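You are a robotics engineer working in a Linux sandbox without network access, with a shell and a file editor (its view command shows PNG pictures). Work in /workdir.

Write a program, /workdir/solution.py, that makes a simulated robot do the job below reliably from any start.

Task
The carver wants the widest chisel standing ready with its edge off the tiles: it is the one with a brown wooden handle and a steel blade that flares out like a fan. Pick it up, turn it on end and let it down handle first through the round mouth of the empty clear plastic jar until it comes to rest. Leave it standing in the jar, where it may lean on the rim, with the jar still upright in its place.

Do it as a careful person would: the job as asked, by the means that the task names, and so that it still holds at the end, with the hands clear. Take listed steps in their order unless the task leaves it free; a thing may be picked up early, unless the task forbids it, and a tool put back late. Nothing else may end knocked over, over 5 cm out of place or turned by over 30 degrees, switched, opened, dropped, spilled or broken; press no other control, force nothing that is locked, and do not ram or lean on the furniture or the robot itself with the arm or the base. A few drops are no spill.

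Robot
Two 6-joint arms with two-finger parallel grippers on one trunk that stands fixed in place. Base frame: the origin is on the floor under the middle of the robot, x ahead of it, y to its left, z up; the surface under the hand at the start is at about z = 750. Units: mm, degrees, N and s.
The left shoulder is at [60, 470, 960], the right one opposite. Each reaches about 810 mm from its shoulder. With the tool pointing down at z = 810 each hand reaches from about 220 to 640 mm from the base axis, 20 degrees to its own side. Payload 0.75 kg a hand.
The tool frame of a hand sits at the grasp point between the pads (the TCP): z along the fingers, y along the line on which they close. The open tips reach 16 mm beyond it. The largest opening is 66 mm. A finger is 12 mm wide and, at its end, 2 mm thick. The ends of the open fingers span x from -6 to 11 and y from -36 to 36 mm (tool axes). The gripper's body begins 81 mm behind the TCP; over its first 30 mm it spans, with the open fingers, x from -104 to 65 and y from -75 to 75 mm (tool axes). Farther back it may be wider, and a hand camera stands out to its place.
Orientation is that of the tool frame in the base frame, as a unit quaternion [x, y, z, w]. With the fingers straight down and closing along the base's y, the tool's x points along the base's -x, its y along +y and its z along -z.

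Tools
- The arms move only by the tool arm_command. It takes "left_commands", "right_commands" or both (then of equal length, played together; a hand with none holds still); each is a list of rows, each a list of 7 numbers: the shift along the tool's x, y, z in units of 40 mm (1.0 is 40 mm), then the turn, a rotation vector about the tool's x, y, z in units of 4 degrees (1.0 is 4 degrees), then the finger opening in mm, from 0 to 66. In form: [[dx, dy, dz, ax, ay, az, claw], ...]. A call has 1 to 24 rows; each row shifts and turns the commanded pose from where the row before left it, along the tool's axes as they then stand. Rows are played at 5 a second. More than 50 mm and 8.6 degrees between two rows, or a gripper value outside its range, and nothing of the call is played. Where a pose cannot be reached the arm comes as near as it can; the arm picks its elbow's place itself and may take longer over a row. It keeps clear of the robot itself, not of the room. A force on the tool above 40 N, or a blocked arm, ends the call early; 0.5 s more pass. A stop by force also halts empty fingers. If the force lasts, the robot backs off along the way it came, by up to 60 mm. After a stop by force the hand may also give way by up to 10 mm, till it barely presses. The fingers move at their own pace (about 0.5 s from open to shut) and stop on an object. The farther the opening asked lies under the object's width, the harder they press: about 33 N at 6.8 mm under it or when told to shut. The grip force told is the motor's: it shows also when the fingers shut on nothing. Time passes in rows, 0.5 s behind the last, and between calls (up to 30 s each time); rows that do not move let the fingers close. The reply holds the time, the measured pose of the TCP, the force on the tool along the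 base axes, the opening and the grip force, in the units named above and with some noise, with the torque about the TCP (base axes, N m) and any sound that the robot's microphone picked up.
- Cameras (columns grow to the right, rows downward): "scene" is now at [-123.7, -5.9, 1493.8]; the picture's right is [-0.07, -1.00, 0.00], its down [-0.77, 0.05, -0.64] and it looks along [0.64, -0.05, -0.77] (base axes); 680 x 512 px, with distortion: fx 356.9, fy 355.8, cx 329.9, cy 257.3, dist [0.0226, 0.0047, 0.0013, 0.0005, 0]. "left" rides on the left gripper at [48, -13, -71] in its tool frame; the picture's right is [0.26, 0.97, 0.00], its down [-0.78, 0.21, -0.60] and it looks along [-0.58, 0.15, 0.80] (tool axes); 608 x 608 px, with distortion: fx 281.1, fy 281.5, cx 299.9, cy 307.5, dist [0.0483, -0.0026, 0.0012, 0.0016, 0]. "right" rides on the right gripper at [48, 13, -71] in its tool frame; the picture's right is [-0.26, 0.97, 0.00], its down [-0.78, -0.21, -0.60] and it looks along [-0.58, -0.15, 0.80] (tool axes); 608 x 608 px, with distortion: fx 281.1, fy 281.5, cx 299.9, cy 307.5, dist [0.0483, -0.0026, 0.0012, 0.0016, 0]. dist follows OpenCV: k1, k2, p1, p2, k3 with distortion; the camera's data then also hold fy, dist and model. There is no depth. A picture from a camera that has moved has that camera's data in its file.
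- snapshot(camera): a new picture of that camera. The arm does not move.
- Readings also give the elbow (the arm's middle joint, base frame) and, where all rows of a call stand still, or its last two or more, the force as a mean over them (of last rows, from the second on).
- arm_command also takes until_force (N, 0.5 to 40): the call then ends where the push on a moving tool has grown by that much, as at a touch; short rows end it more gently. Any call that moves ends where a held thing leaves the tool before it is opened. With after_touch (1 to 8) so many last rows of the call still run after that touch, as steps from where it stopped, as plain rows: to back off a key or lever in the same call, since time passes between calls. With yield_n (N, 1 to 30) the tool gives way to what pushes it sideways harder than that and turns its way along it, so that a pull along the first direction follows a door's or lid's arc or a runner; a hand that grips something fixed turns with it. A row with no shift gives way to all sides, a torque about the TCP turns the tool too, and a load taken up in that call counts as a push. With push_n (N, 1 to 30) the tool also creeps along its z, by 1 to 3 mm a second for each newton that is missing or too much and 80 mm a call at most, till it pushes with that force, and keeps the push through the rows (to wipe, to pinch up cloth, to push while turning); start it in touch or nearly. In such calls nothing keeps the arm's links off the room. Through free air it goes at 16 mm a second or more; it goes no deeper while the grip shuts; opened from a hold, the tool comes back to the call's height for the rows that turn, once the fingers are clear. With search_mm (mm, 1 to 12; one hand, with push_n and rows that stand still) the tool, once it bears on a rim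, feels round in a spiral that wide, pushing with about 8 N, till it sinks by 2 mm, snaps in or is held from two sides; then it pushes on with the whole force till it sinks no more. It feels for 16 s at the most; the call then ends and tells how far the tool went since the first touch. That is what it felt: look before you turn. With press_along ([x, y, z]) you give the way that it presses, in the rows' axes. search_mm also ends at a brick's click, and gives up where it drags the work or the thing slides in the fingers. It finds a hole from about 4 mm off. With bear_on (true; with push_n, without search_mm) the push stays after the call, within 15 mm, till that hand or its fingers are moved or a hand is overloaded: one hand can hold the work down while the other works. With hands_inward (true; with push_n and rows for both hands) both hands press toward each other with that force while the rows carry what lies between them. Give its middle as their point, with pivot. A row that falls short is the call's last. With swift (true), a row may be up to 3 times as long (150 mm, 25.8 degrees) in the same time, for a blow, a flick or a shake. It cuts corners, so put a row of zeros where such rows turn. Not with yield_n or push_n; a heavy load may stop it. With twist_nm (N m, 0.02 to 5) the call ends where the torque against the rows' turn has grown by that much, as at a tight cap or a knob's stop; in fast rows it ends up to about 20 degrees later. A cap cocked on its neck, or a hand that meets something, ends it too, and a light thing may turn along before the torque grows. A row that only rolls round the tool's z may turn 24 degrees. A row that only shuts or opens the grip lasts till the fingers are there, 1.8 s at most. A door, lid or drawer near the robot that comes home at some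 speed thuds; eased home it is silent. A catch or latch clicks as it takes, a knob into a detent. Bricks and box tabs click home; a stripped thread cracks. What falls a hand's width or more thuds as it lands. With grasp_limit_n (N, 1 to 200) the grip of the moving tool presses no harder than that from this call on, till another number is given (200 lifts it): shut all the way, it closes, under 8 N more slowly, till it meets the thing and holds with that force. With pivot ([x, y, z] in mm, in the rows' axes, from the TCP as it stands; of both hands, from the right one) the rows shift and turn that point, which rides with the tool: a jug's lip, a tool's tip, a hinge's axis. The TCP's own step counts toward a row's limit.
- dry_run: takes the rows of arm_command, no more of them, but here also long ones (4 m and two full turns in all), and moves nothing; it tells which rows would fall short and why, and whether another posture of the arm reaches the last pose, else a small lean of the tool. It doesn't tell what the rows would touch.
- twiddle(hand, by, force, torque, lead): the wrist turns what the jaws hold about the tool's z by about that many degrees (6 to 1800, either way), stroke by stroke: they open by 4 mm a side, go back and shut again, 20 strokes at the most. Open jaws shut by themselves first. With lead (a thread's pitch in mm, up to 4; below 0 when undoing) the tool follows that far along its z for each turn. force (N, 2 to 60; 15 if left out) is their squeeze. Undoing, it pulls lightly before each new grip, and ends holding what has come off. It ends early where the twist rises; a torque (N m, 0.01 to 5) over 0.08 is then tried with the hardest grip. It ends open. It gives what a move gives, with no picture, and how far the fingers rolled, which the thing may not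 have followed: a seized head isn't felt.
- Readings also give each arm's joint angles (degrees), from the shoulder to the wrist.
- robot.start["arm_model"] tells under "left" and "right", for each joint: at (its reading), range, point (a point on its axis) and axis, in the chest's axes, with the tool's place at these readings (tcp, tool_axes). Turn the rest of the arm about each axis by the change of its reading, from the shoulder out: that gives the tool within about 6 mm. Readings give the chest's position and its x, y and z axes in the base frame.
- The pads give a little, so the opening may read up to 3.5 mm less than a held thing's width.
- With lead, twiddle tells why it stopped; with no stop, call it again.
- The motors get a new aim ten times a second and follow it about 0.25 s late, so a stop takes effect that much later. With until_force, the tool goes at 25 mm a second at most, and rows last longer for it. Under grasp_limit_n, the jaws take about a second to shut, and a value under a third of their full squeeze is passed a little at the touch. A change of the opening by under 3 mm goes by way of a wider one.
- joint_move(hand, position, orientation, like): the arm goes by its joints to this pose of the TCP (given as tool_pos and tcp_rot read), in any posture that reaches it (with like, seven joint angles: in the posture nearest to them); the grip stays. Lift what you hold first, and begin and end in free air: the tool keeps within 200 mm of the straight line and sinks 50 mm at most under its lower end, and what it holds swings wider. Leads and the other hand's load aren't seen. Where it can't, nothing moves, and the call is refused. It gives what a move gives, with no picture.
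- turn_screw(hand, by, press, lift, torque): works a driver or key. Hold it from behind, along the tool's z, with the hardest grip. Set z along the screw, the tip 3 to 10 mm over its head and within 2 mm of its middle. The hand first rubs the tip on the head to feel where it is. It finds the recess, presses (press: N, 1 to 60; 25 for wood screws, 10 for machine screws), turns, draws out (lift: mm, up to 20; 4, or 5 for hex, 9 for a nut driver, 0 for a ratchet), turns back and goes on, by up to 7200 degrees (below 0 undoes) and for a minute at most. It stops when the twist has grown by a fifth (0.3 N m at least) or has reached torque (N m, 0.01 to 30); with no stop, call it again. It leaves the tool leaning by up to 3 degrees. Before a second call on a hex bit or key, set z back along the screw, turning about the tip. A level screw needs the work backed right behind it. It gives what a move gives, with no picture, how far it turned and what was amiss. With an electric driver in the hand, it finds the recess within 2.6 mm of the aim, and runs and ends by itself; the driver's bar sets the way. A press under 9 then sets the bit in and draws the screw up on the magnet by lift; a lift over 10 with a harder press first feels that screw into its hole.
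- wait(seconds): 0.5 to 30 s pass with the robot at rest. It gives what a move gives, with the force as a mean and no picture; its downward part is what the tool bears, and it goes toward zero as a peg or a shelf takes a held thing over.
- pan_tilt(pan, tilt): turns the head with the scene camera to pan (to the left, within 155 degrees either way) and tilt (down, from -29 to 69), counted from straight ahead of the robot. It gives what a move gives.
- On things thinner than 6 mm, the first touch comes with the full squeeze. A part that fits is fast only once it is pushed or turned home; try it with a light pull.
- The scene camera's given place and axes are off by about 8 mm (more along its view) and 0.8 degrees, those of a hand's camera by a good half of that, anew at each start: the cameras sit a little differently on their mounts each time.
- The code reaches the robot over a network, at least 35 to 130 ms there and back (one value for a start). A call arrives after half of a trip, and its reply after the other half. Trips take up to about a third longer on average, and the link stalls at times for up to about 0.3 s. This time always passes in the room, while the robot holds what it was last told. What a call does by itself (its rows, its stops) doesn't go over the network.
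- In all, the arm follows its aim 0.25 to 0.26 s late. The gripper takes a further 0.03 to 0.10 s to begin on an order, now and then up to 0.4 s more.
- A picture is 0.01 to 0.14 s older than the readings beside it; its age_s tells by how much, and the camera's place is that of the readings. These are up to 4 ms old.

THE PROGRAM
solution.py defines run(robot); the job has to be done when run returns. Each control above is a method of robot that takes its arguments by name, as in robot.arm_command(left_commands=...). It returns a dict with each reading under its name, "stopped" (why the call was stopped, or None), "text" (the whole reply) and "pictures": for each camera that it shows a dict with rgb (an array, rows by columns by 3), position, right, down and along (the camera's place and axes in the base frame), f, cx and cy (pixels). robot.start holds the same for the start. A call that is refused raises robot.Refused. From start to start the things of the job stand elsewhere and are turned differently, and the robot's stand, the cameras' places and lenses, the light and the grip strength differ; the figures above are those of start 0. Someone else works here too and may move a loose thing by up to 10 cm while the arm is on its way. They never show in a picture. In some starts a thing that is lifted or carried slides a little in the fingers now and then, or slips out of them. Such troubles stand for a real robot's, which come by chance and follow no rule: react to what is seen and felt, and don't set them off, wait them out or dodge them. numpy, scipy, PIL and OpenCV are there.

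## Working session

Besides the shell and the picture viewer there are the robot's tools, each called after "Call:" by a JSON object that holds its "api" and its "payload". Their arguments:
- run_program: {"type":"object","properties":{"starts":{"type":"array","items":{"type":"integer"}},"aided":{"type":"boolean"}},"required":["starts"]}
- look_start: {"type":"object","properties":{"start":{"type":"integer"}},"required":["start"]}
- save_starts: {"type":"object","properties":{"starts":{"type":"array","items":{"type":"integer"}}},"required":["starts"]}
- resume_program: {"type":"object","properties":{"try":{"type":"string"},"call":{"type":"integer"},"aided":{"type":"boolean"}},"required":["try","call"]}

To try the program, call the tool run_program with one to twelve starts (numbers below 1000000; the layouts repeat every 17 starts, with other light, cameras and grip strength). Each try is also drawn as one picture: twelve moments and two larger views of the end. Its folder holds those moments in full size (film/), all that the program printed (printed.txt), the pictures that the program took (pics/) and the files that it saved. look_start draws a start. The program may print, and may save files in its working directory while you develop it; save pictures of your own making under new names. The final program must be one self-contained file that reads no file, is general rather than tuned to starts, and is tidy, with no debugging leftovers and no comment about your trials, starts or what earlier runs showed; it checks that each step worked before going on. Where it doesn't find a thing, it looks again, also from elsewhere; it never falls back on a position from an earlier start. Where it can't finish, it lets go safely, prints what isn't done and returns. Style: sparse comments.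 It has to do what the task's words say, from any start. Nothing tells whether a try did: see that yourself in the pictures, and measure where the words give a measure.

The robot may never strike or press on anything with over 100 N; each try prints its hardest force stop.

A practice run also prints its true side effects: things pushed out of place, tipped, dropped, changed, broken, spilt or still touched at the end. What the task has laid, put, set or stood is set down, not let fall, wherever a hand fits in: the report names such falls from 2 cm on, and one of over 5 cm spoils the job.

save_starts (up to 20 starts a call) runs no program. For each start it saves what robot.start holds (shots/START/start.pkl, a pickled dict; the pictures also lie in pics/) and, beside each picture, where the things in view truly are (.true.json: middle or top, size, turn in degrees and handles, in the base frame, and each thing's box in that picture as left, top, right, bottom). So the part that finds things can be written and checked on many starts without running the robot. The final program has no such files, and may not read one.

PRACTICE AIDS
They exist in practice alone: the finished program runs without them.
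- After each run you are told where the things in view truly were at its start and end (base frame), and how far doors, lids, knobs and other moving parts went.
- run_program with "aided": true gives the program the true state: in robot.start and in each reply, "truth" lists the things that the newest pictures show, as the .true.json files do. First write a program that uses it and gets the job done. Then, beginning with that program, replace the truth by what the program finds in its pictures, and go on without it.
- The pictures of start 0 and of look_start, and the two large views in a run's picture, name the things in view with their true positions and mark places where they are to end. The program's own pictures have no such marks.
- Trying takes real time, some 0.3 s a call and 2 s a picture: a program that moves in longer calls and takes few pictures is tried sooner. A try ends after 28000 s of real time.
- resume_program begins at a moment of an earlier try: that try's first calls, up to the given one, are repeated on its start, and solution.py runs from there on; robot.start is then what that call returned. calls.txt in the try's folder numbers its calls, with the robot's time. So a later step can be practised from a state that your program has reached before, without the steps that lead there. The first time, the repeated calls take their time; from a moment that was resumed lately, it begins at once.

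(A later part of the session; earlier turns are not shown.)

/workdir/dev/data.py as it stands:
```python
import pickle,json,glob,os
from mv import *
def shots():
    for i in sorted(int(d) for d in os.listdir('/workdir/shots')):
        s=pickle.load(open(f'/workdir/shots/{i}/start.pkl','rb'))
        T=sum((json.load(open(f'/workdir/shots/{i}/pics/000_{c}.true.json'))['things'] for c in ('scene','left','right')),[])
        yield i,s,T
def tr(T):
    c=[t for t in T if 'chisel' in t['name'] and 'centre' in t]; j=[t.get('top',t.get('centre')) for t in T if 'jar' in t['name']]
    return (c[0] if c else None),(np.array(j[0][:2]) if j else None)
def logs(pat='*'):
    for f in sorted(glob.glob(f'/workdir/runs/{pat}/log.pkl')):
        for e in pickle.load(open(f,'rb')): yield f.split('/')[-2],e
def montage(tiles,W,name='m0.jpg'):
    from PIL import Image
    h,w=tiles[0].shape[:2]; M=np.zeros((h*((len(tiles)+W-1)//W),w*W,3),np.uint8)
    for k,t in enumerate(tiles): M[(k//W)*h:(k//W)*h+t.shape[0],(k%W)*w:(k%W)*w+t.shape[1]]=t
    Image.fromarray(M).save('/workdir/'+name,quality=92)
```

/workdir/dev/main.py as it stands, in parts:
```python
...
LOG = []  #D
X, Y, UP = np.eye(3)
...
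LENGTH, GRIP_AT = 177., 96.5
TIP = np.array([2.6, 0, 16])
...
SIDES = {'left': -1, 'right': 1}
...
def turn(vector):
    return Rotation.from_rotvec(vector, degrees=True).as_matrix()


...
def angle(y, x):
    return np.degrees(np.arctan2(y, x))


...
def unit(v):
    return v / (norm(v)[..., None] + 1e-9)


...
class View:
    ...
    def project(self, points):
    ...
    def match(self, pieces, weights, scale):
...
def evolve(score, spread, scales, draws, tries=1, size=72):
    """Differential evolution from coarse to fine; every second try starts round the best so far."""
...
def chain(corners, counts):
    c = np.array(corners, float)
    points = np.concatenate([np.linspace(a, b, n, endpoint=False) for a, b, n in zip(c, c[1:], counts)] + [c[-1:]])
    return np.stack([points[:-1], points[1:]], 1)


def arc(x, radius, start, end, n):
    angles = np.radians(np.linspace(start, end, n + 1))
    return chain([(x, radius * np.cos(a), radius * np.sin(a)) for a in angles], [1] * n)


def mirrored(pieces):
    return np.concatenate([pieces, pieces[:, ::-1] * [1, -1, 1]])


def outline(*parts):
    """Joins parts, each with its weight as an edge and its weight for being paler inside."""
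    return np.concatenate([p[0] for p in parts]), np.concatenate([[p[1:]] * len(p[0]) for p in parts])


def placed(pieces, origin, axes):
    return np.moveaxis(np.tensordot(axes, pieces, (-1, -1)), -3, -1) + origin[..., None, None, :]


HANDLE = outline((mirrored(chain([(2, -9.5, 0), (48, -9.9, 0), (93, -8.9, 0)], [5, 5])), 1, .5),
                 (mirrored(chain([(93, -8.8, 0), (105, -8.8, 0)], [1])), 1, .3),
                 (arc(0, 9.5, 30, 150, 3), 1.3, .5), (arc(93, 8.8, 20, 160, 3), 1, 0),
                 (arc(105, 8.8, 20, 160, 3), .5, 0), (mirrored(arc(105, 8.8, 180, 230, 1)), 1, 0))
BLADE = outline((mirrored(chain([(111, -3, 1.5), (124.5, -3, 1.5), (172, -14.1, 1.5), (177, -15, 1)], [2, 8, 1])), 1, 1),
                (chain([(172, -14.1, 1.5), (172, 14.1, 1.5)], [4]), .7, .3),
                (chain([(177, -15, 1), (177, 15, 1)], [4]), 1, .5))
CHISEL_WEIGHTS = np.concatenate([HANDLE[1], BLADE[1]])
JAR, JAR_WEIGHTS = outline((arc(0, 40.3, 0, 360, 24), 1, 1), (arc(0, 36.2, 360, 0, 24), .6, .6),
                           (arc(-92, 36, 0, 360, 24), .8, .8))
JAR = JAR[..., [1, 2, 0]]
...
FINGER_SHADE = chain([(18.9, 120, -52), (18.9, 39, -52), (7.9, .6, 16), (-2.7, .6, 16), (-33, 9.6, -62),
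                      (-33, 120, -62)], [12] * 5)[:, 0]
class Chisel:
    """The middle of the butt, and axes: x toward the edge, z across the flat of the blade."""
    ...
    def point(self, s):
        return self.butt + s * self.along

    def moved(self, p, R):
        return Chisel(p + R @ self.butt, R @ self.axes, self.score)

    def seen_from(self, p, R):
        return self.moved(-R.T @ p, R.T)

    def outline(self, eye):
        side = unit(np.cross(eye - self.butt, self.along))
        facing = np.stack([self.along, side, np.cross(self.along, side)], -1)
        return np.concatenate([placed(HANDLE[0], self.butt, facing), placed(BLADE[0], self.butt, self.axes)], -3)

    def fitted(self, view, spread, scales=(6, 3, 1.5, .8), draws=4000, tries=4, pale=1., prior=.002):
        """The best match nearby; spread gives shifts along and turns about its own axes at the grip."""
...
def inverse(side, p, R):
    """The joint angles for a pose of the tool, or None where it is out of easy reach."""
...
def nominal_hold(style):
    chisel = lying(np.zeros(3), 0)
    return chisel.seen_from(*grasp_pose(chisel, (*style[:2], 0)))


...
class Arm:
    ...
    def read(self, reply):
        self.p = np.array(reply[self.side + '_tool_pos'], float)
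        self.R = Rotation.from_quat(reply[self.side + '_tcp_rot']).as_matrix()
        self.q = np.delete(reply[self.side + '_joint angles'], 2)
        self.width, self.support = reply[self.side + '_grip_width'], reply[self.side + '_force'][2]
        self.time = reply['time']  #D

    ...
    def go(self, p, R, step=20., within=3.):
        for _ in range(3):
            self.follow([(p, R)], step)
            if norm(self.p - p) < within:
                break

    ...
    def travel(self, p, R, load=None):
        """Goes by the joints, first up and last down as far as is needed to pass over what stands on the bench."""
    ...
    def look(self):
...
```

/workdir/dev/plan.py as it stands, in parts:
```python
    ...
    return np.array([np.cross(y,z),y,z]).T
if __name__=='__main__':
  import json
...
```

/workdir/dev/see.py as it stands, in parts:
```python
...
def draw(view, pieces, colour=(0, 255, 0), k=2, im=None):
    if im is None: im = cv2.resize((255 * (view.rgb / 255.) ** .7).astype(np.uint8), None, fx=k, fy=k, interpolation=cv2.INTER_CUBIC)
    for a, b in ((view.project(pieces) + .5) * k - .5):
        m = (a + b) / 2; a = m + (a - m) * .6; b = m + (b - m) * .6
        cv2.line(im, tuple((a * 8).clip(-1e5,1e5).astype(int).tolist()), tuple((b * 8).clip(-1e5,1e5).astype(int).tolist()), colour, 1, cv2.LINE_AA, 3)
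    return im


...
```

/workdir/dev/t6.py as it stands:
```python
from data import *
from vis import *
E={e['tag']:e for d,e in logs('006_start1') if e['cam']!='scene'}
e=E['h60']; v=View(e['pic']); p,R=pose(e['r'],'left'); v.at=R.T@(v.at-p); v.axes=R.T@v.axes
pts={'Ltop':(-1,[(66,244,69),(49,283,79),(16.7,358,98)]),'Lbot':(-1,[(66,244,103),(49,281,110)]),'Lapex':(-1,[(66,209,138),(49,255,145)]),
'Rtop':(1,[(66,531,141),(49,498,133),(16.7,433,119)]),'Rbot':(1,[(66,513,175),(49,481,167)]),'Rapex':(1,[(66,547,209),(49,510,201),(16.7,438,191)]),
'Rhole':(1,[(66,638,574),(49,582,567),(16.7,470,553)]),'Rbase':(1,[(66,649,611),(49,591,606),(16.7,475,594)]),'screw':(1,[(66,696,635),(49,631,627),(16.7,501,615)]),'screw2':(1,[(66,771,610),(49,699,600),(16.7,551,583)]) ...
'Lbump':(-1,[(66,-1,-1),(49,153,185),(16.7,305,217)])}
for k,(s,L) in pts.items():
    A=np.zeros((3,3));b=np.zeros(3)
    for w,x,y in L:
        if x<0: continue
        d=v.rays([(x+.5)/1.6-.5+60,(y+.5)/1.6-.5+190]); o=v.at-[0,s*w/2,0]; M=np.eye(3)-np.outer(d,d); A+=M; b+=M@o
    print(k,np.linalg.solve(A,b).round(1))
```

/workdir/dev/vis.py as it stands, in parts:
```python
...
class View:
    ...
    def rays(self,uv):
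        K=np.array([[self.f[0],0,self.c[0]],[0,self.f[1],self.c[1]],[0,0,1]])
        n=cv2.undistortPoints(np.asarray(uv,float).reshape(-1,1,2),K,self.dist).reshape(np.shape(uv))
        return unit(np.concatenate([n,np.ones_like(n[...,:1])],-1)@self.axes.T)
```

Call:
{"api": "run_program", "payload": {"starts": [1,4], "aided": true}}

```text
start 1: the program ran to its end; ended at 133 s after 57 calls; force stops 0; side effects: none; picture: runs/009_start1/film.png
truly, at the start (base frame, mm): extra wide flat chisel middle [372.0, 331.0, 759.0], turned 139.0 degrees; plastic jar top [480.0, -12.0, 753.0], turned -90.0 degrees; marking scriber middle [606.0, 213.0, 759.0], turned 98.0 degrees; plastic jar middle [480.0, -12.0, 797.0], turned -90.0 degrees; rotary handpiece middle [776.0, 231.0, 763.0], turned 126.0 degrees; rough prop block middle [789.0, 436.0, 772.0], turned -149.0 degrees; glue bottle middle [420.0, -262.0, 799.0], turned -90.0 degrees; collet ring middle [776.0, 231.0, 763.0], turned to -0.0 degrees (shut 0.0, open 60.0); rough prop block middle [759.0, 599.0, 772.0], turned -143.0 degrees
truly, at the end (base frame, mm): extra wide flat chisel middle [479.0, -14.0, 843.0], turned -126.0 degrees; plastic jar top [476.0, -16.0, 753.0], turned -87.0 degrees; glue bottle middle [420.0, -262.0, 799.0], turned -90.0 degrees
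truly, parts that move: collet ring turns from 0 (shut) to 60 (open) degrees: -0 at the start, -0 to -0 on the way, -0 at the end
[8] survey chisel s=0.64 grip=[376.1 336.9 759.5] yaw=139 like=1.15 mouth=[487.8 -16.4 844.5] js=0.82
plan 23 left (28, 8, 0)
[21] hover chisel s=1.19 grip=[  5.1  -9.5 131.7] pitch=29 skew=-2.9 like=1.8 mount=[ 4.3 -1.1 -5.8]
[33] track chisel s=1.16 grip=[-2.9 -1.1 70.1] pitch=28 skew=-0.2
[39] track chisel s=0.98 grip=[-6.5 -0.2 35.1] pitch=26 skew=0.5
[44] track chisel s=0.82 grip=[ 1.  -1.2 -1. ] pitch=27 skew=0.9
4.6/13 4.5/20 touch 4.8 -0.1
[51] hold held s=0.46 grip=[ 1.4  1.8 -1.6] pitch=26 skew=1.0 near=0.46 far=0.51 w=17.1
[57] hold held s=0.51 grip=[ 1.2  1.7 -1.1] pitch=26 skew=0.8 near=0.51 far=0.5 w=17.1
placing 8 -10
[74] hold held s=0.37 grip=[ 0.7  1.9 -0.1] pitch=32 skew=0.8 near=0.37 far=0.4 w=16.8
[74] look mouth=[479.5 -22.8 845. ] js=0.82 was=[487.8 -16.4 844.5]
[83] hold held s=0.37 grip=[ 2.   1.4 -2.4] pitch=32 skew=0.7 near=0.37 far=0.41 w=16.8
[83] line mouth=[479.4 -20.8 843.4] js=0.43 off=3.24
[91] hold held s=0.40 grip=[ 0.6  0.6 -4.3] pitch=33 skew=0.6 near=0.4 far=0.39 w=16.8
[91] line mouth=[479.8 -19.8 841.1] js=0.43 off=1.53
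[102] hold held s=0.41 grip=[-1.1  0.3 -4.3] pitch=33 skew=0.4 near=0.41 far=0.43 w=16.8
10.0/4 6.3/4 5.0/4 4.8/6 4.6/8 touch 4.5 3.4
[112] hold held s=0.39 grip=[-2.7  0.4 -2.6] pitch=34 skew=0.6 near=0.39 far=0.4 w=16.8
[122] back
[124] end
[133] end
The chisel stands in the jar.

start 4: the program ran to its end; ended at 133 s after 65 calls; force stops 0; side effects: none; picture: runs/009_start4/film.png
truly, at the start (base frame, mm): extra wide flat chisel middle [318.0, -112.0, 759.0], turned 179.0 degrees; plastic jar top [430.0, -349.0, 753.0], turned -90.0 degrees; plastic jar middle [430.0, -349.0, 797.0], turned -90.0 degrees; marking scriber middle [556.0, 163.0, 759.0], turned 98.0 degrees; glue bottle middle [370.0, -599.0, 799.0], turned -90.0 degrees; handpiece rest middle [610.0, -400.0, 765.0], turned -90.0 degrees; handpiece cord middle [659.0, -179.0, 753.0]; rotary handpiece middle [726.0, 181.0, 763.0], turned 126.0 degrees
truly, at the end (base frame, mm): extra wide flat chisel middle [411.0, -346.0, 843.0], turned 142.0 degrees; plastic jar top [419.0, -354.0, 753.0], turned -92.0 degrees; glue bottle middle [370.0, -599.0, 799.0], turned -90.0 degrees; plastic jar middle [419.0, -354.0, 797.0], turned -92.0 degrees; handpiece rest middle [610.0, -400.0, 765.0], turned -90.0 degrees
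truly, parts that move: power switch turns from -14 (shut) to 14 (open) degrees: -14 at the start, -14 to -14 on the way, -14 at the end; direction switch slides from 0 (shut) to 16 (open) mm: 0 at the start, 0 to 0 on the way, 0 at the end; speed dial turns from 0 (shut) to 270 (open) degrees: 0 at the start, 0 to 0 on the way, 0 at the end
[8] survey chisel s=0.91 grip=[ 328.  -109.2  759. ] yaw=-180 like=1.62 mouth=[ 452.8 -349.1  846.8] js=0.75
plan 6 right (28, 0, 0)
[23] hover chisel s=1.06 grip=[  6.5   5.2 138.3] pitch=24 skew=-4.4 like=1.7 mount=[-0.3  2.   1.4]
[35] track chisel s=0.92 grip=[-3.7 -0.7 74.5] pitch=26 skew=-0.4
[40] track chisel s=0.77 grip=[-1.6  0.8 17.8] pitch=29 skew=0.0
[45] track chisel s=0.73 grip=[ 2.6 -1.4  2.2] pitch=30 skew=-0.9
8.5/12 8.5/16 8.4/23 8.5/30 touch 8.3 11.5
[53] hold held s=0.36 grip=[ 2.6 -2.6 -1. ] pitch=31 skew=-0.4 near=0.3 far=0.36 w=17.0
[59] hold held s=0.44 grip=[ 2.7 -2.6 -0.1] pitch=30 skew=-0.2 near=0.44 far=0.45 w=17.0
placing 6 -60
[74] hold held s=0.30 grip=[ 4.9 -3.7  0.5] pitch=31 skew=1.1 near=0.3 far=0.32 w=17.0
[74] look mouth=[ 435.9 -344.3  850.6] js=0.62 was=[ 452.8 -349.1  846.8]
[83] hold held s=0.28 grip=[ 4.8 -4.9  3.5] pitch=33 skew=2.4 near=0.28 far=0.31 w=17.0
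[83] line mouth=[ 437.9 -342.8  849.6] js=0.42 off=7.21
[90] hold held s=0.31 grip=[ 5.  -5.4  4.8] pitch=33 skew=2.6 near=0.31 far=0.31 w=17.0
[90] line mouth=[ 437.2 -342.5  850.7] js=0.32 off=2.56
[100] hold held s=0.36 grip=[ 3.8 -5.2  4.6] pitch=34 skew=2.9 near=0.36 far=0.38 w=16.8
10.9/5 8.4/4 5.9/4 2.7/5 -0.3/4 -4.9/4 -7.1/4 -8.2/7 -8.1/12 -8.4/16 touch -8.3 7.4
[114] hold held s=0.34 grip=[ 2.4 -4.8  4.8] pitch=34 skew=2.3 near=0.34 far=0.35 w=16.8
[124] back
[125] end
[133] end
The chisel stands in the jar.
```

```bash
cd /workdir/dev; cat > see2.py <<'E'
import sys,pickle,glob
from main import *
from data import montage
from see import draw
def load(run): return pickle.load(open(glob.glob(f'/workdir/runs/{run}*/log2.pkl')[-1],'rb'))
def tile(e,S=380,crop=True):
    v=View(e['pic'])
    if e['cam']!='scene': v.at=v.at+e['R']@e['mount']
    im=(255*(v.rgb/255.)**.75).astype(np.uint8)
    for f in e.get('fits',[]):
        im=draw(v,Chisel(f[1],f[2]).outline(v.at) if f[0]=='chisel' else placed(JAR,f[1],np.eye(3)),k=1,im=im)
    im=im[90:390,180:480] if e['cam']=='scene' else (im[40:540,54:554] if crop else im)
    im=cv2.resize(im,(S,S),interpolation=cv2.INTER_AREA); cv2.putText(im,f"{e['time']:.0f} {e.get('tag')}",(4,S-8),0,.5,(0,255,255),1); return im
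if __name__=='__main__':
    T=[]
    for a in sys.argv[1:]:
        run,_,sel=a.partition(':'); P=[e for e in load(run) if e['kind']=='pic']
        if sel: P=[P[int(i)] for i in sel.split(',')]
        T+=[tile(e,380 if len(P)<=12 else 300) for e in P]
    S=min(t.shape[0] for t in T); montage([cv2.resize(t,(S,S)) for t in T],1520//S)
E
python see2.py 009_start4
```

```text
(no output)
```

View /workdir/m0.jpg

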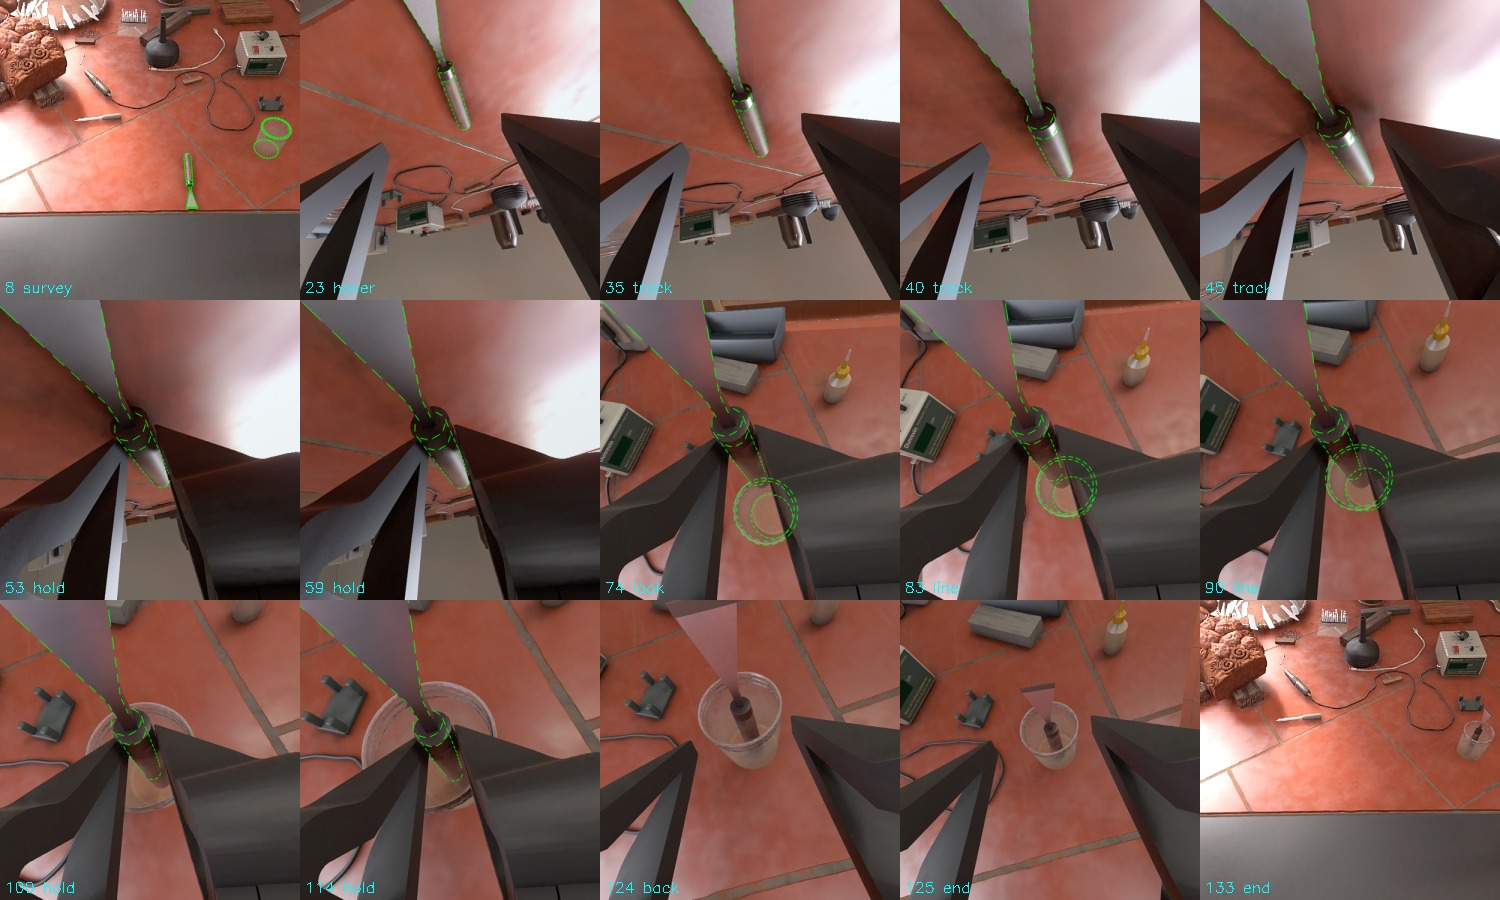

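```bash
cd /workdir/dev; cat > trace.py <<'E'
import sys
from see2 import *
from data import tr
run=sys.argv[1]; t0=float(sys.argv[2]) if len(sys.argv)>2 else 0; t1=float(sys.argv[3]) if len(sys.argv)>3 else 1e9
for e in load(run):
    if e['kind']=='pic':
        if t0<=e['time']<=t1 and e['truth']:
            c,j=tr(e['truth']); print('   PIC',e['time'],e.get('tag'),c and (c['centre'],c['tilt'],c['foot_top_z']),j)
    elif t0<=e['r']['time']<=t1:
        r=e['r'];h=e['side']; c,j=tr(r.get('truth',[])); print(r['time'],h[0],len(e['rows']),r[h+'_tool_pos'],r[h+'_force'],r[h+'_grip_width'],np.delete(r[h+'_joint angles'],2).round(),r['stopped'] or '',[v for k,v in r.items() if 'sound' in k or 'hear' in k] or '')
E
python trace.py 009_start4 85 130; python trace.py 009_start1 88 125
```

```text
89.4 r 2 [418.8, -327.3, 972.0] [0.9, 2.1, 5.1] 17.0 [ 46.  16. 104. -53.  86. -56.]  
90.2 r 1 [418.2, -329.0, 967.5] [1.0, 3.4, 5.8] 17.0 [ 46.  16. 105. -53.  85. -56.]  
   PIC 90.2 line ([418.0, -348.0, 960.0], 86, [871.0, 1049.0]) [ 430. -349.]
98.2 r 4 [417.7, -330.0, 931.3] [1.6, 1.3, 4.9] 17.0 [ 46.  20. 108. -54.  82. -51.]  
99.4 r 3 [419.0, -329.1, 901.9] [1.0, 1.6, 4.7] 17.0 [ 46.  24. 108. -55.  79. -47.]  
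100.5 r 3 [420.4, -327.3, 876.5] [1.0, 2.0, 4.8] 16.8 [ 46.  27. 108. -55.  77. -44.]  
   PIC 100.5 hold ([420.0, -347.0, 867.0], 87, [778.0, 957.0]) [ 430. -349.]
106.1 r 1 [420.3, -327.2, 873.0] [-1.7, 0.1, 4.7] 16.8 [ 46.  27. 108. -55.  76. -44.]  
106.9 r 1 [420.3, -327.1, 870.5] [1.3, 3.0, 4.0] 16.8 [ 46.  28. 108. -55.  76. -44.]  
107.6 r 1 [420.3, -327.3, 868.0] [1.8, 3.5, 4.3] 16.8 [ 46.  28. 109. -56.  76. -44.]  
108.4 r 1 [419.4, -328.3, 864.8] [2.2, 1.7, 5.0] 16.8 [ 46.  28. 109. -56.  76. -43.]  
109.1 r 1 [419.3, -328.2, 861.8] [1.2, 1.1, 4.5] 16.8 [ 46.  29. 109. -56.  75. -43.]  
109.9 r 1 [419.4, -328.3, 857.2] [-0.9, 0.3, 4.3] 16.8 [ 46.  29. 109. -56.  75. -42.]  
110.7 r 1 [419.5, -328.4, 855.0] [-1.1, 0.0, 4.3] 16.8 [ 46.  30. 109. -56.  75. -42.]  
111.4 r 1 [419.7, -328.1, 853.9] [-0.1, 0.6, 7.3] 16.8 [ 46.  30. 109. -56.  75. -42.]  
112.2 r 1 [420.1, -328.1, 854.0] [0.5, 2.6, 11.9] 16.8 [ 46.  30. 109. -57.  75. -42.]  
112.9 r 1 [420.5, -328.0, 853.7] [-6.1, -3.1, 16.0] 16.8 [ 46.  30. 109. -57.  75. -42.]  
113.7 r 1 [420.6, -328.0, 853.8] [-2.3, 1.1, 7.4] 16.8 [ 46.  30. 109. -57.  75. -42.]  
   PIC 113.7 hold ([420.0, -348.0, 846.0], 88, [757.0, 935.0]) [ 431. -349.]
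119.1 r 3 [421.0, -328.3, 853.8] [0.4, 0.7, 5.8] 27.7 [ 46.  30. 109. -57.  75. -42.]  
120.3 r 3 [418.1, -330.0, 854.3] [5.6, 4.8, -8.5] 27.7 [ 46.  30. 109. -56.  75. -43.]  
121.7 r 3 [418.4, -330.1, 856.3] [7.6, 9.8, -7.3] 55.5 [ 46.  30. 109. -56.  76. -43.]  
123.8 r 8 [388.2, -282.4, 901.1] [-0.8, -1.6, -8.8] 55.9 [ 54.  26. 104. -50.  86. -47.]  
   PIC 123.8 back ([411.0, -346.0, 843.0], 90, [754.0, 931.0]) [ 419. -354.]
125.2 r 4 [380.1, -268.4, 971.0] [0.3, -1.5, -8.9] 55.9 [ 56.  20.  98. -49.  95. -55.]  
   PIC 125.2 end ([411.0, -346.0, 843.0], 90, [754.0, 931.0]) [ 419. -354.]
90.6 l 2 [463.8, -18.8, 966.8] [1.8, -4.8, 5.1] 16.8 [ 63.  38.  70. -63.  49. -93.]  
91.4 l 1 [465.8, -18.2, 958.7] [-3.7, 5.0, 2.8] 16.8 [ 62.  38.  70. -62.  49. -94.]  
   PIC 91.4 line ([478.0, -18.0, 947.0], 91, [857.0, 1036.0]) [480. -12.]
99.3 l 4 [466.7, -17.9, 922.6] [2.3, -6.4, 4.5] 16.8 [ 62.  41.  72. -67.  47. -88.]  
100.7 l 4 [467.9, -17.5, 891.3] [1.5, -5.6, 4.9] 16.8 [ 62.  44.  73. -70.  45. -82.]  
101.9 l 3 [467.7, -16.7, 866.4] [1.4, -5.7, 4.5] 16.8 [ 62.  46.  74. -73.  44. -79.]  
   PIC 101.9 hold ([480.0, -17.0, 853.0], 91, [764.0, 942.0]) [480. -12.]
107.5 l 1 [467.8, -15.4, 861.6] [-0.2, -2.2, 3.6] 16.8 [ 62.  46.  74. -74.  44. -78.]  
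108.3 l 1 [467.8, -15.0, 857.9] [-2.3, 1.8, 4.5] 16.8 [ 62.  47.  74. -74.  44. -78.]  
109.1 l 1 [468.1, -15.4, 856.6] [-0.5, -2.0, 4.4] 16.8 [ 62.  47.  74. -74.  44. -77.]  
109.9 l 1 [468.3, -15.5, 856.4] [-2.6, 3.8, 6.3] 16.8 [ 62.  47.  74. -75.  44. -77.]  
110.7 l 1 [468.8, -15.7, 856.2] [-3.0, 4.2, 7.5] 16.8 [ 62.  47.  74. -75.  44. -76.]  
111.5 l 1 [468.8, -15.8, 856.1] [-3.0, 7.2, 3.4] 16.8 [ 62.  47.  74. -75.  44. -76.]  
   PIC 111.5 hold ([481.0, -16.0, 843.0], 91, [753.0, 932.0]) [480. -12.]
117.4 l 3 [467.8, -15.7, 854.5] [-3.3, 6.7, 3.4] 27.6 [ 62.  47.  74. -74.  44. -77.]  
118.6 l 3 [466.0, -13.8, 851.8] [1.4, -1.8, -4.1] 27.6 [ 62.  47.  74. -72.  44. -80.]  
120.0 l 3 [466.4, -14.1, 853.1] [4.6, -7.9, -3.8] 54.7 [ 62.  47.  74. -73.  44. -79.]  
122.2 l 8 [410.9, -4.7, 898.2] [8.2, -18.0, -6.2] 55.8 [ 67.  37.  84. -71.  48. -78.]  
   PIC 122.2 back ([479.0, -14.0, 843.0], 90, [754.0, 931.0]) [476. -16.]
123.6 l 4 [392.7, 3.2, 963.2] [2.6, -0.4, -8.4] 55.8 [ 69.  29.  85. -64.  53. -87.]  
   PIC 123.6 end ([479.0, -14.0, 843.0], 90, [754.0, 931.0]) [476. -16.]
```

```bash
cd /workdir/dev; grep -n -i "snapshot" ../runs/009_start1/calls.txt | cut -c1-90; cat > ../solution.py <<'E'
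import sys; sys.path.insert(0,'/workdir/dev')
from main import *
import main
def run(robot):
    r=robot.wait(seconds=.5)
    P={h:robot.snapshot(camera=h)['pictures'][h] for h in SIDES}
    class Fake:
        start={**r,'pictures':P}; arm_command=robot.arm_command; snapshot=robot.snapshot
    A=Arm(Fake,'right'); L=Arm(Fake,'left'); tip=L.p+L.R@TIP
    z=unit(L.R[:,1]*np.sign(L.R[1,1])-UP*.25); x=unit(UP-z*z[2]); R=np.array([x,np.cross(z,x),z]).T
    p=tip-R@[30,0,70]; print(inverse('right',p,R))
    A.travel(p-z*80,R); A.go(p,R); A.look()
    __import__('pickle').dump(LOG, open('log2.pkl', 'wb'))
E
```

```text
6:6 9.3 s snapshot
9:9 21.1 s snapshot
11:11 33.2 s snapshot
14:14 38.7 s snapshot
16:16 43.7 s snapshot
22:22 51.2 s snapshot
24:24 57.4 s snapshot
29:29 74.2 s snapshot
32:32 82.8 s snapshot
35:35 91.5 s snapshot
39:39 102.0 s snapshot
46:46 111.6 s snapshot
51:51 122.2 s snapshot
53:53 123.7 s snapshot
57:57 133.0 s snapshot
```

Call:
{"api": "resume_program", "payload": {"try": "009_start1", "call": 32, "aided": true}}

```text
start 1: the program ran to its end; ended at 91 s after 7 calls; force stops 0; side effects: chisel is still touched; picture: runs/010_start1/film.png
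truly, at the start (base frame, mm): extra wide flat chisel middle [372.0, 331.0, 759.0], turned 139.0 degrees; plastic jar top [480.0, -12.0, 753.0], turned -90.0 degrees; marking scriber middle [606.0, 213.0, 759.0], turned 98.0 degrees; plastic jar middle [480.0, -12.0, 797.0], turned -90.0 degrees; rotary handpiece middle [776.0, 231.0, 763.0], turned 126.0 degrees; rough prop block middle [789.0, 436.0, 772.0], turned -149.0 degrees; glue bottle middle [420.0, -262.0, 799.0], turned -90.0 degrees; collet ring middle [776.0, 231.0, 763.0], turned to -0.0 degrees (shut 0.0, open 60.0); rough prop block middle [759.0, 599.0, 772.0], turned -143.0 degrees
truly, at the end (base frame, mm): extra wide flat chisel middle [477.0, -21.0, 982.0], turned -121.0 degrees; plastic jar top [480.0, -12.0, 753.0], turned -90.0 degrees; plastic jar middle [480.0, -12.0, 797.0], turned -90.0 degrees; glue bottle middle [420.0, -262.0, 799.0], turned -90.0 degrees; handpiece cord middle [709.0, -129.0, 753.0]; marking scriber middle [606.0, 213.0, 759.0], turned 98.0 degrees; handpiece rest middle [660.0, -350.0, 765.0], turned -90.0 degrees; pale stick offcut middle [786.0, -108.0, 756.0], turned -68.0 degrees; rotary handpiece middle [776.0, 231.0, 763.0], turned 126.0 degrees
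truly, parts that move: collet ring turns from 0 (shut) to 60 (open) degrees: -0 at the start, -0 to -0 on the way, -0 at the end; power switch turns from -14 (shut) to 14 (open) degrees: -14 at the start, -14 to -14 on the way, -14 at the end
[ 26.   25.3 103.3 101.7  53.5  52.1]
```

```bash
cd /workdir/dev; python - <<'E'
from see2 import *
e=[e for e in load('010_start1') if e['kind']=='pic'][-1]
im=(255*(e['pic']['rgb']/255.)**.6).astype(np.uint8)
montage([cv2.resize(im,(760,760),interpolation=cv2.INTER_CUBIC),cv2.resize(im[60:250,200:390],(760,760),interpolation=cv2.INTER_CUBIC)],2)
E
```

```text
(no output)
```

View /workdir/m0.jpg

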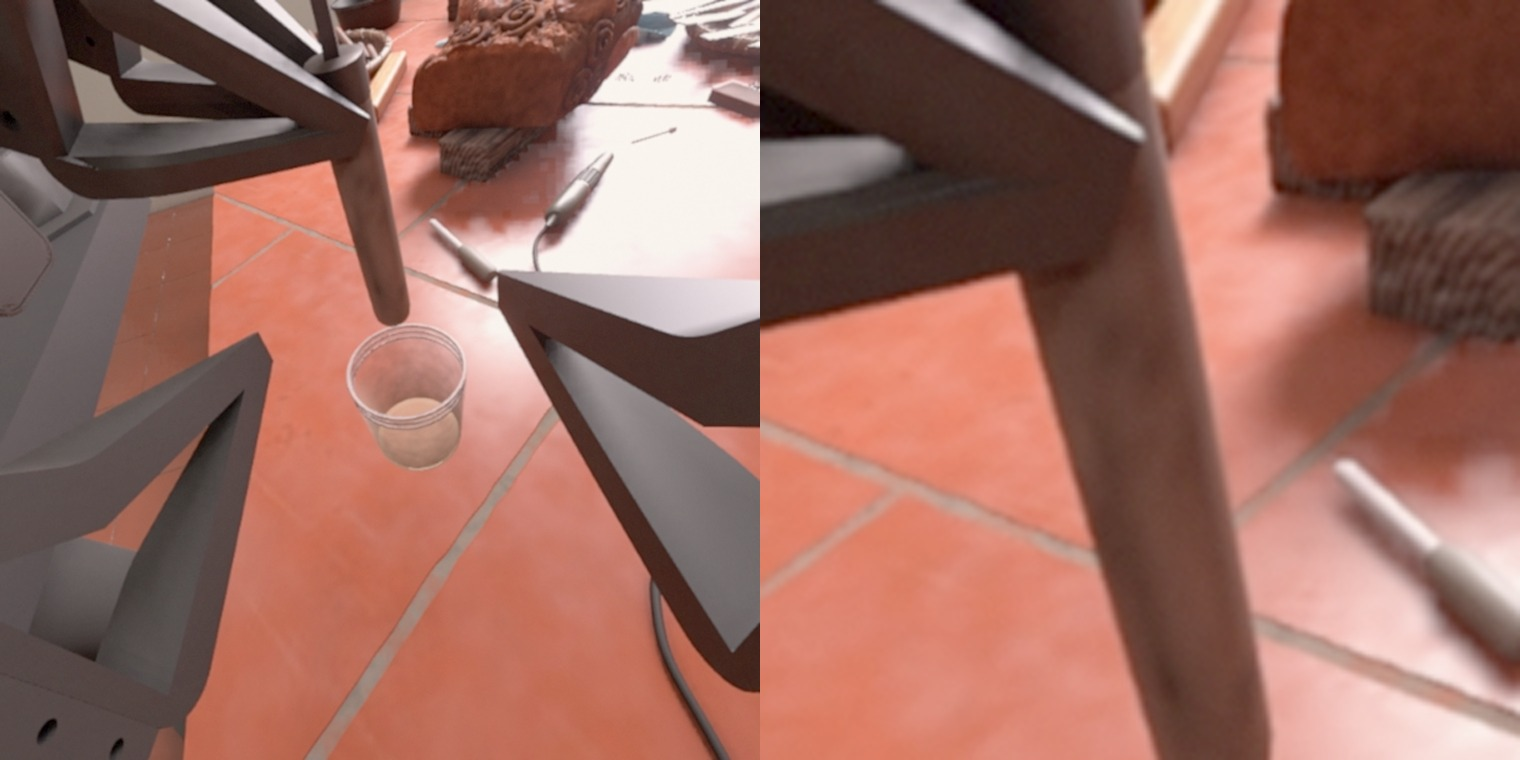

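```bash
cd /workdir/dev; cat > t24.py <<'E'
from see2 import *
from data import tr
import vis
L=load('010_start1'); e=[e for e in L if e['kind']=='pic'][-1]; r=[m for m in L if m['kind']=='move'][-1]['r']
v=View(e['pic']); v.at=v.at+e['R']@e['mount']
p=np.array(r['left_tool_pos']); R=Rotation.from_quat(r['left_tcp_rot']).as_matrix()
c=nominal_hold((28,0,0)).moved(p,R)
vv=vis.View(e['pic'])
# hand-picked points (original px)
def o(x,y): return [(x+.5)/4-.5+200,(y+.5)/4-.5+60]
def O(x,y): return [(x+.5)/1.25-.5,(y+.5)/1.25-.5]
f=c.fitted(v,[12,12,12,1,4,4],(8,4,2,.8),tries=8,pale=0); print(f.score,f.butt,f.along)
im=draw(v,f.outline(v.at),k=3); montage([im[:900,500:1200]],1)
n=R[:,1]*np.sign(R[:,1]@(v.at-p)); n=unit(n-f.along*(n@f.along)); fw=np.cross(n,f.along); fw*=np.sign(fw@R[:,2])
for name,uv in (('upper',o(383,138)),('lower',o(338,255))):
    d=vv.rays(np.array(uv)); q=v.at+d*((f.butt+n*10.5-v.at)@n/(d@n)); print(name,'s',(q-f.butt)@f.along,'past axis',(q-f.butt)@fw)
print([t for t in e['truth'] if 'chisel' in t['name']])
E
python t24.py; python t6.py | head -5
```

```text
0.3081518639719655 [481.2  14.8 888.1] [ 0.  -0.1  1. ]
upper s 106.52512992307302 past axis 9.649995810014058
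lower s 96.93762280383534 past axis 2.013558613325495
[{'name': 'extra wide flat chisel', 'centre': [477.0, -21.0, 982.0], 'size': [177.0, 30.0, 19.0], 'yaw': -121.0, 'tilt': 91, 'foot_top_z': [893.0, 1072.0]}]
Ltop [ 3.6  0.9 19.9]
Lbot [-6.9  0.6 25.1]
Lapex [-3.9 -0.9  3.5]
Rtop [ 1.6  2.6 22.7]
Rbot [-7.3  1.5 20.7]
```

View /workdir/m0.jpg

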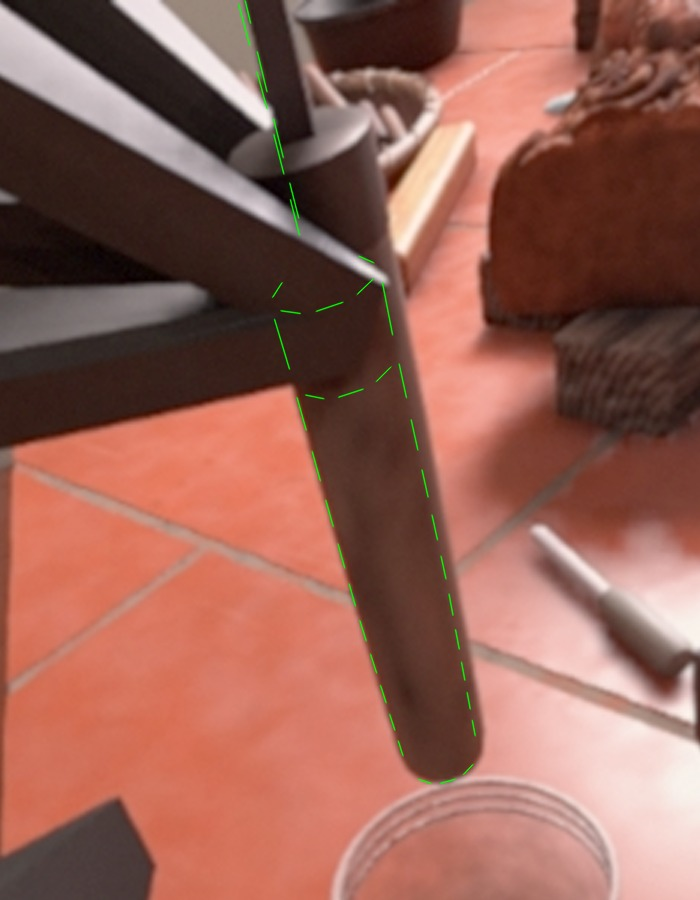

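```bash
cd /workdir/dev; cat > t25.py <<'E'
from see2 import *
def mk(e):
    v=View(e['pic']); v.at=v.at+e['R']@e['mount']
    for sign in (1, -1):
        shade = v.project((FINGER_SHADE + Y * e['w'] / 2) * [1, sign, 1] @ e['R'].T + e['p'])
        cv2.fillPoly(v.seen, [shade.round().astype(np.int32)], 0)
    v.seen = cv2.erode(v.seen, np.ones((7, 7))); return v
if __name__=='__main__':
  T=[]
  for run in ('009_start1','009_start4'):
    P=[e for e in load(run) if e['kind']=='pic']
    for e in (P[4],P[6]):
        v=mk(e); c=Chisel(*e['fits'][0][1:]); ray=unit(c.point(GRIP_AT)-v.at); o=[]
        for d in (-12,-9,-6,-3,0,3):
            best=None
            def varied(x):
                axes = c.axes @ turn(x[..., 2:] * [0, 1, 1]) @ turn(x[..., 2:] * X)
                a=unit(np.cross(ray,UP)); b=np.cross(ray,a)
                return c.point(GRIP_AT)+ray*d + x[..., :1]*a+x[...,1:2]*b - GRIP_AT * axes[..., 0], axes
            x,s=evolve(lambda x,k:v.match(Chisel(*varied(x)).outline(v.at),CHISEL_WEIGHTS,k),np.array([1,1,4,2,1.]),(3,1.5,.8),2000,4); o.append(round(s,2))
        print(run,e['tag'],np.array(o)*100)
        im=draw(v,c.outline(v.at),k=2.4); x0=230 if run[-1]=='1' else 180; T.append(im[:860,int(x0*2.4):int(x0*2.4)+380+60])
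  montage(T,4)
E
python t25.py
```

```text
009_start1 track [75. 86. 87. 85. 83. 80.]
009_start1 hold [61. 66. 67. 65. 70. 68.]
009_start4 track [77. 76. 73. 67. 73. 70.]
009_start4 hold [57. 59. 61. 60. 61. 62.]
```

View /workdir/m0.jpg

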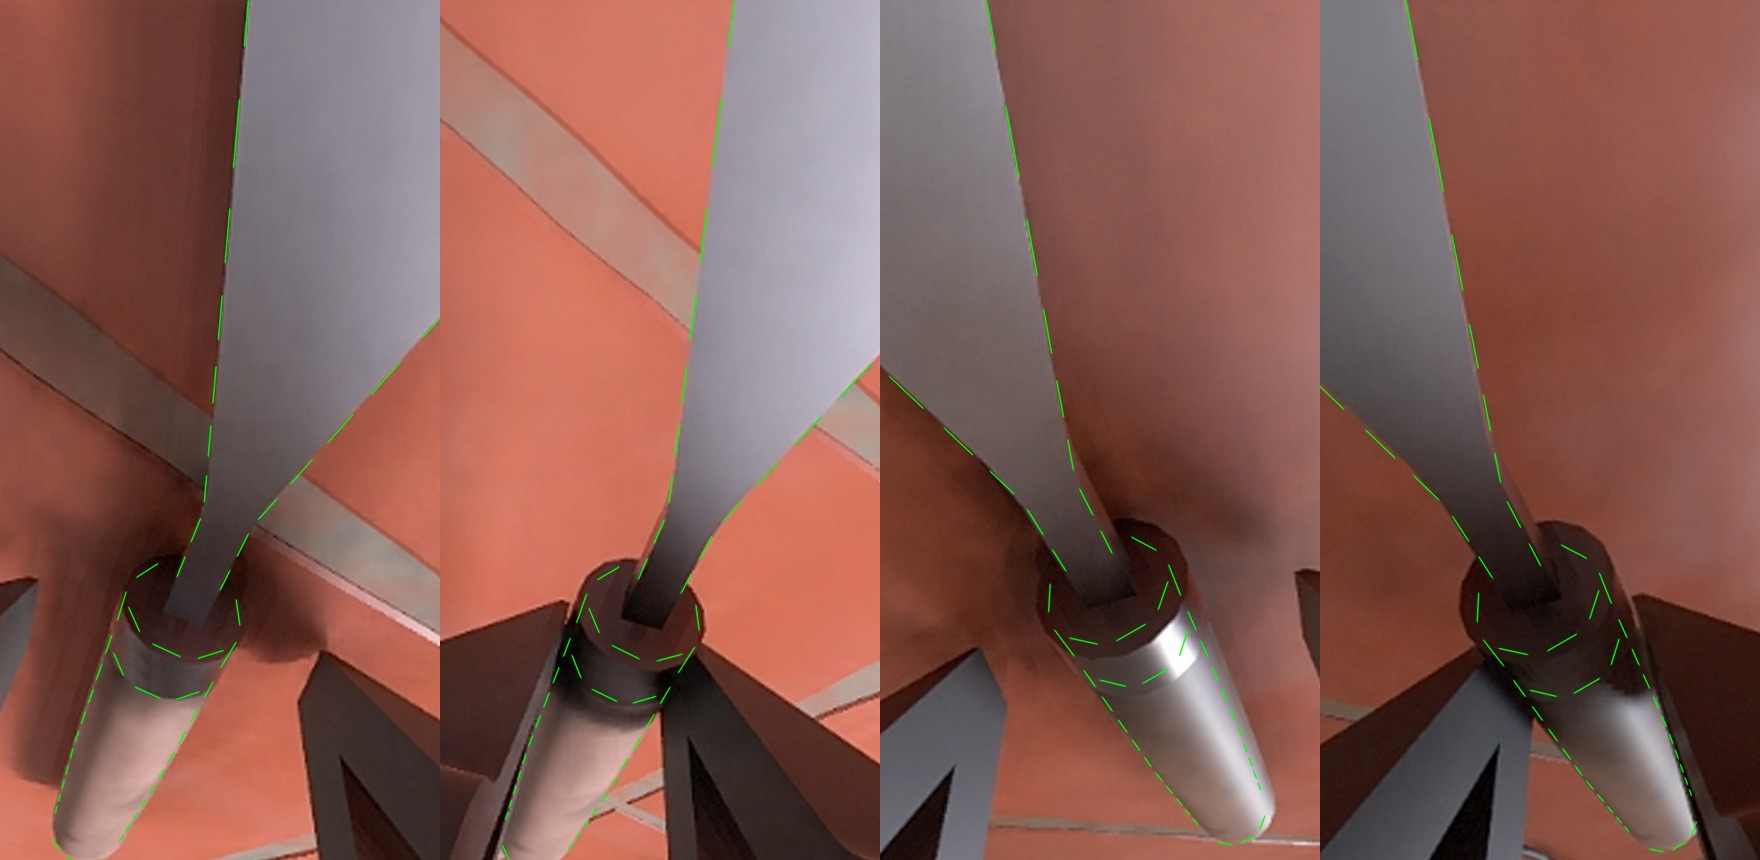

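```bash
cd /workdir/dev; python - <<'E'
s=open('main.py').read()
s=s.replace('''    angles = np.radians(np.linspace(start, end, n + 1))
    return chain(''','''    angles = np.radians(np.linspace(start, end, n + 1))
    radius /= np.cos((angles[1] - angles[0]) / 2)
    return chain(''')
open('main.py','w').write(s)
E
cat > t26.py <<'E'
from t25 import *
import main,data
np.set_printoptions(precision=2)
P=dict(r0=9.4,r1=9.9,r2=8.9,r3=8.8,rf=8.6,wood=93.,fer=105.,neck=124.5,hw=3.,hn=3.,bev=172.,top=1.5,bw=14.1,ez=1.,rb=9.,b0=0.,rw=8.8)
def setm(P):
    g=type('g',(),P)
    main.HANDLE = outline((mirrored(chain([(2, -g.r0, 0), (48, -g.r1, 0), (g.wood, -g.r2, 0)], [4, 5])), 1, .5),
                 (mirrored(chain([(g.wood, -g.r3, 0), (g.fer, -g.rf, 0)], [2])), 1, .3),
                 (arc(g.b0, g.rb, 20, 160, 4), 1, .5), (arc(g.wood, g.rw, 15, 165, 5), .8, 0),
                 (arc(g.fer, g.rf, 15, 165, 5), .5, 0), (mirrored(arc(g.fer, g.rf, 180, 240, 2)), 1, 0))
    main.BLADE = outline((mirrored(chain([(109, -g.hw, g.top), (g.neck, -g.hn, g.top), (g.bev, -g.bw, g.top), (177, -15, g.ez)], [3, 8, 1])), .8, .8),
                (chain([(g.bev, -g.bw, g.top), (g.bev, g.bw, g.top)], [4]), .7, .3),
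                (chain([(177, -15, g.ez), (177, 15, g.ez)], [4]), 1, .5))
    main.CHISEL_WEIGHTS = np.concatenate([main.HANDLE[1], main.BLADE[1]])
if __name__=='__main__':
  setm(P); F=[]
  for v0,b,A,s in pickle.load(open('fits.pkl','rb')):
    if s>.9:
        v=View(dict(rgb=v0.rgb,position=v0.at,right=v0.axes[:,0],down=v0.axes[:,1],along=v0.axes[:,2],f=v0.f[0],fy=v0.f[1],cx=v0.c[0],cy=v0.c[1],dist=v0.dist)); v.seen=v0.seen; F.append([v,Chisel(b,A)])
  for run in ('009_start1','009_start4'):
    for e in [e for e in load(run) if e['kind']=='pic'][1:5]: F.append([mk(e),Chisel(*e['fits'][0][1:])])
  keys=list(P)
  for it in range(4):
    for q in F: q[1]=q[1].fitted(q[0],[4,2,3,3,1.5,.7],(2,1.2,.8,.8),1000,2,prior=0)
    def f(x):
        setm(dict(zip(keys,x))); return -np.mean([v.match(c.outline(v.at),main.CHISEL_WEIGHTS,.8) for v,c in F])
    x0=np.array([P[k] for k in keys])
    for k in range(len(keys)):
        ds=np.linspace(-1,1,21)*(3 if keys[k] in('wood','fer','neck','bev','b0') else 1)
        x0[k]+=ds[np.argmin([f(x0+np.eye(len(keys))[k]*d) for d in ds])]
    s=f(x0); P.update(zip(keys,x0.round(2))); print({k:float(v) for k,v in P.items()},s)
  pickle.dump(P,open('P.pkl','wb'))
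  for run in ('009_start1','009_start4'):
    for e in [e for e in load(run) if e['kind']=='pic'][1:10]:
        c=Chisel(*e['fits'][0][1:]).fitted(mk(e),[6,3,5,5,3,1.5],tries=6,prior=.001,pale=1 if e['tag']!='hold' else .4); t=c.seen_from(e['p'],e['R']); print(run,e['tag'],round(c.score,2),t.point(GRIP_AT)-TIP,round(angle(-t.along[2],t.along[0])),c.point(GRIP_AT))
E
python t26.py
```

```text
{'r0': 9.8, 'r1': 9.9, 'r2': 9.0, 'r3': 8.4, 'rf': 8.5, 'wood': 94.2, 'fer': 104.4, 'neck': 124.5, 'hw': 3.0, 'hn': 3.0, 'bev': 172.0, 'top': 1.5, 'bw': 14.1, 'ez': 1.0, 'rb': 8.9, 'b0': 0.0, 'rw': 8.7} -1.052015579129799
{'r0': 9.8, 'r1': 9.9, 'r2': 9.0, 'r3': 8.4, 'rf': 8.5, 'wood': 93.9, 'fer': 104.4, 'neck': 124.5, 'hw': 3.0, 'hn': 3.0, 'bev': 172.0, 'top': 1.5, 'bw': 14.1, 'ez': 1.0, 'rb': 8.9, 'b0': 0.0, 'rw': 8.5} -1.0548830657475667
{'r0': 9.8, 'r1': 9.9, 'r2': 9.0, 'r3': 8.4, 'rf': 8.5, 'wood': 93.9, 'fer': 104.4, 'neck': 124.5, 'hw': 3.0, 'hn': 3.0, 'bev': 172.0, 'top': 1.5, 'bw': 14.1, 'ez': 1.0, 'rb': 8.9, 'b0': 0.0, 'rw': 8.5} -1.0551340779934386
{'r0': 9.8, 'r1': 9.9, 'r2': 9.0, 'r3': 8.4, 'rf': 8.5, 'wood': 93.6, 'fer': 104.4, 'neck': 124.5, 'hw': 3.0, 'hn': 3.0, 'bev': 172.0, 'top': 1.5, 'bw': 14.1, 'ez': 1.0, 'rb': 8.9, 'b0': 0.0, 'rw': 8.3} -1.055396160211469
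009_start1 hover 1.09 [  5.13  -9.45 132.46] 29 [364.21 335.32 757.96]
009_start1 track 1.09 [-2.97 -1.09 69.97] 28 [364.14 335.61 758.82]
009_start1 track 0.95 [-6.5  -0.24 34.93] 26 [370.29 330.87 753.52]
009_start1 track 0.85 [ 4.07 -1.8  -5.94] 28 [364.23 335.18 759.19]
009_start1 hold 0.47 [ 1.39  1.63 -1.66] 26 [372.71 334.98 755.  ]
009_start1 hold 0.45 [-3.89  3.69  8.15] 23 [375.68 332.4  786.96]
009_start1 look 0.43 [ 0.78  1.79 -0.03] 32 [504.73  -1.75 991.06]
009_start1 line 0.42 [-0.64  4.49  8.07] 34 [486.09 -29.51 977.09]
009_start1 line 0.43 [-5.79  4.8  12.25] 34 [488.23 -28.17 940.88]
009_start4 hover 0.97 [  6.51   5.1  139.59] 23 [ 322.55 -100.23  751.15]
009_start4 track 0.83 [-3.89 -0.78 75.74] 26 [ 326.35 -100.78  745.43]
009_start4 track 0.8 [2.93 2.81 7.63] 31 [308.05 -99.74 758.28]
009_start4 track 0.74 [ 6.8   1.25 -7.81] 32 [ 307.4  -100.78  757.91]
009_start4 hold 0.38 [  9.76   0.61 -13.85] 34 [ 303.15 -100.43  760.43]
009_start4 hold 0.43 [ 6.97 -1.08 -7.14] 31 [ 308.12 -103.19  785.68]
009_start4 look 0.31 [ 4.84 -6.03  5.78] 29 [ 448.9  -370.86  990.02]
009_start4 line 0.36 [  9.73   1.1  -14.22] 31 [ 427.03 -336.22 1002.49]
009_start4 line 0.33 [ 2.93 -6.4   9.07] 33 [ 438.45 -345.64  958.95]
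```

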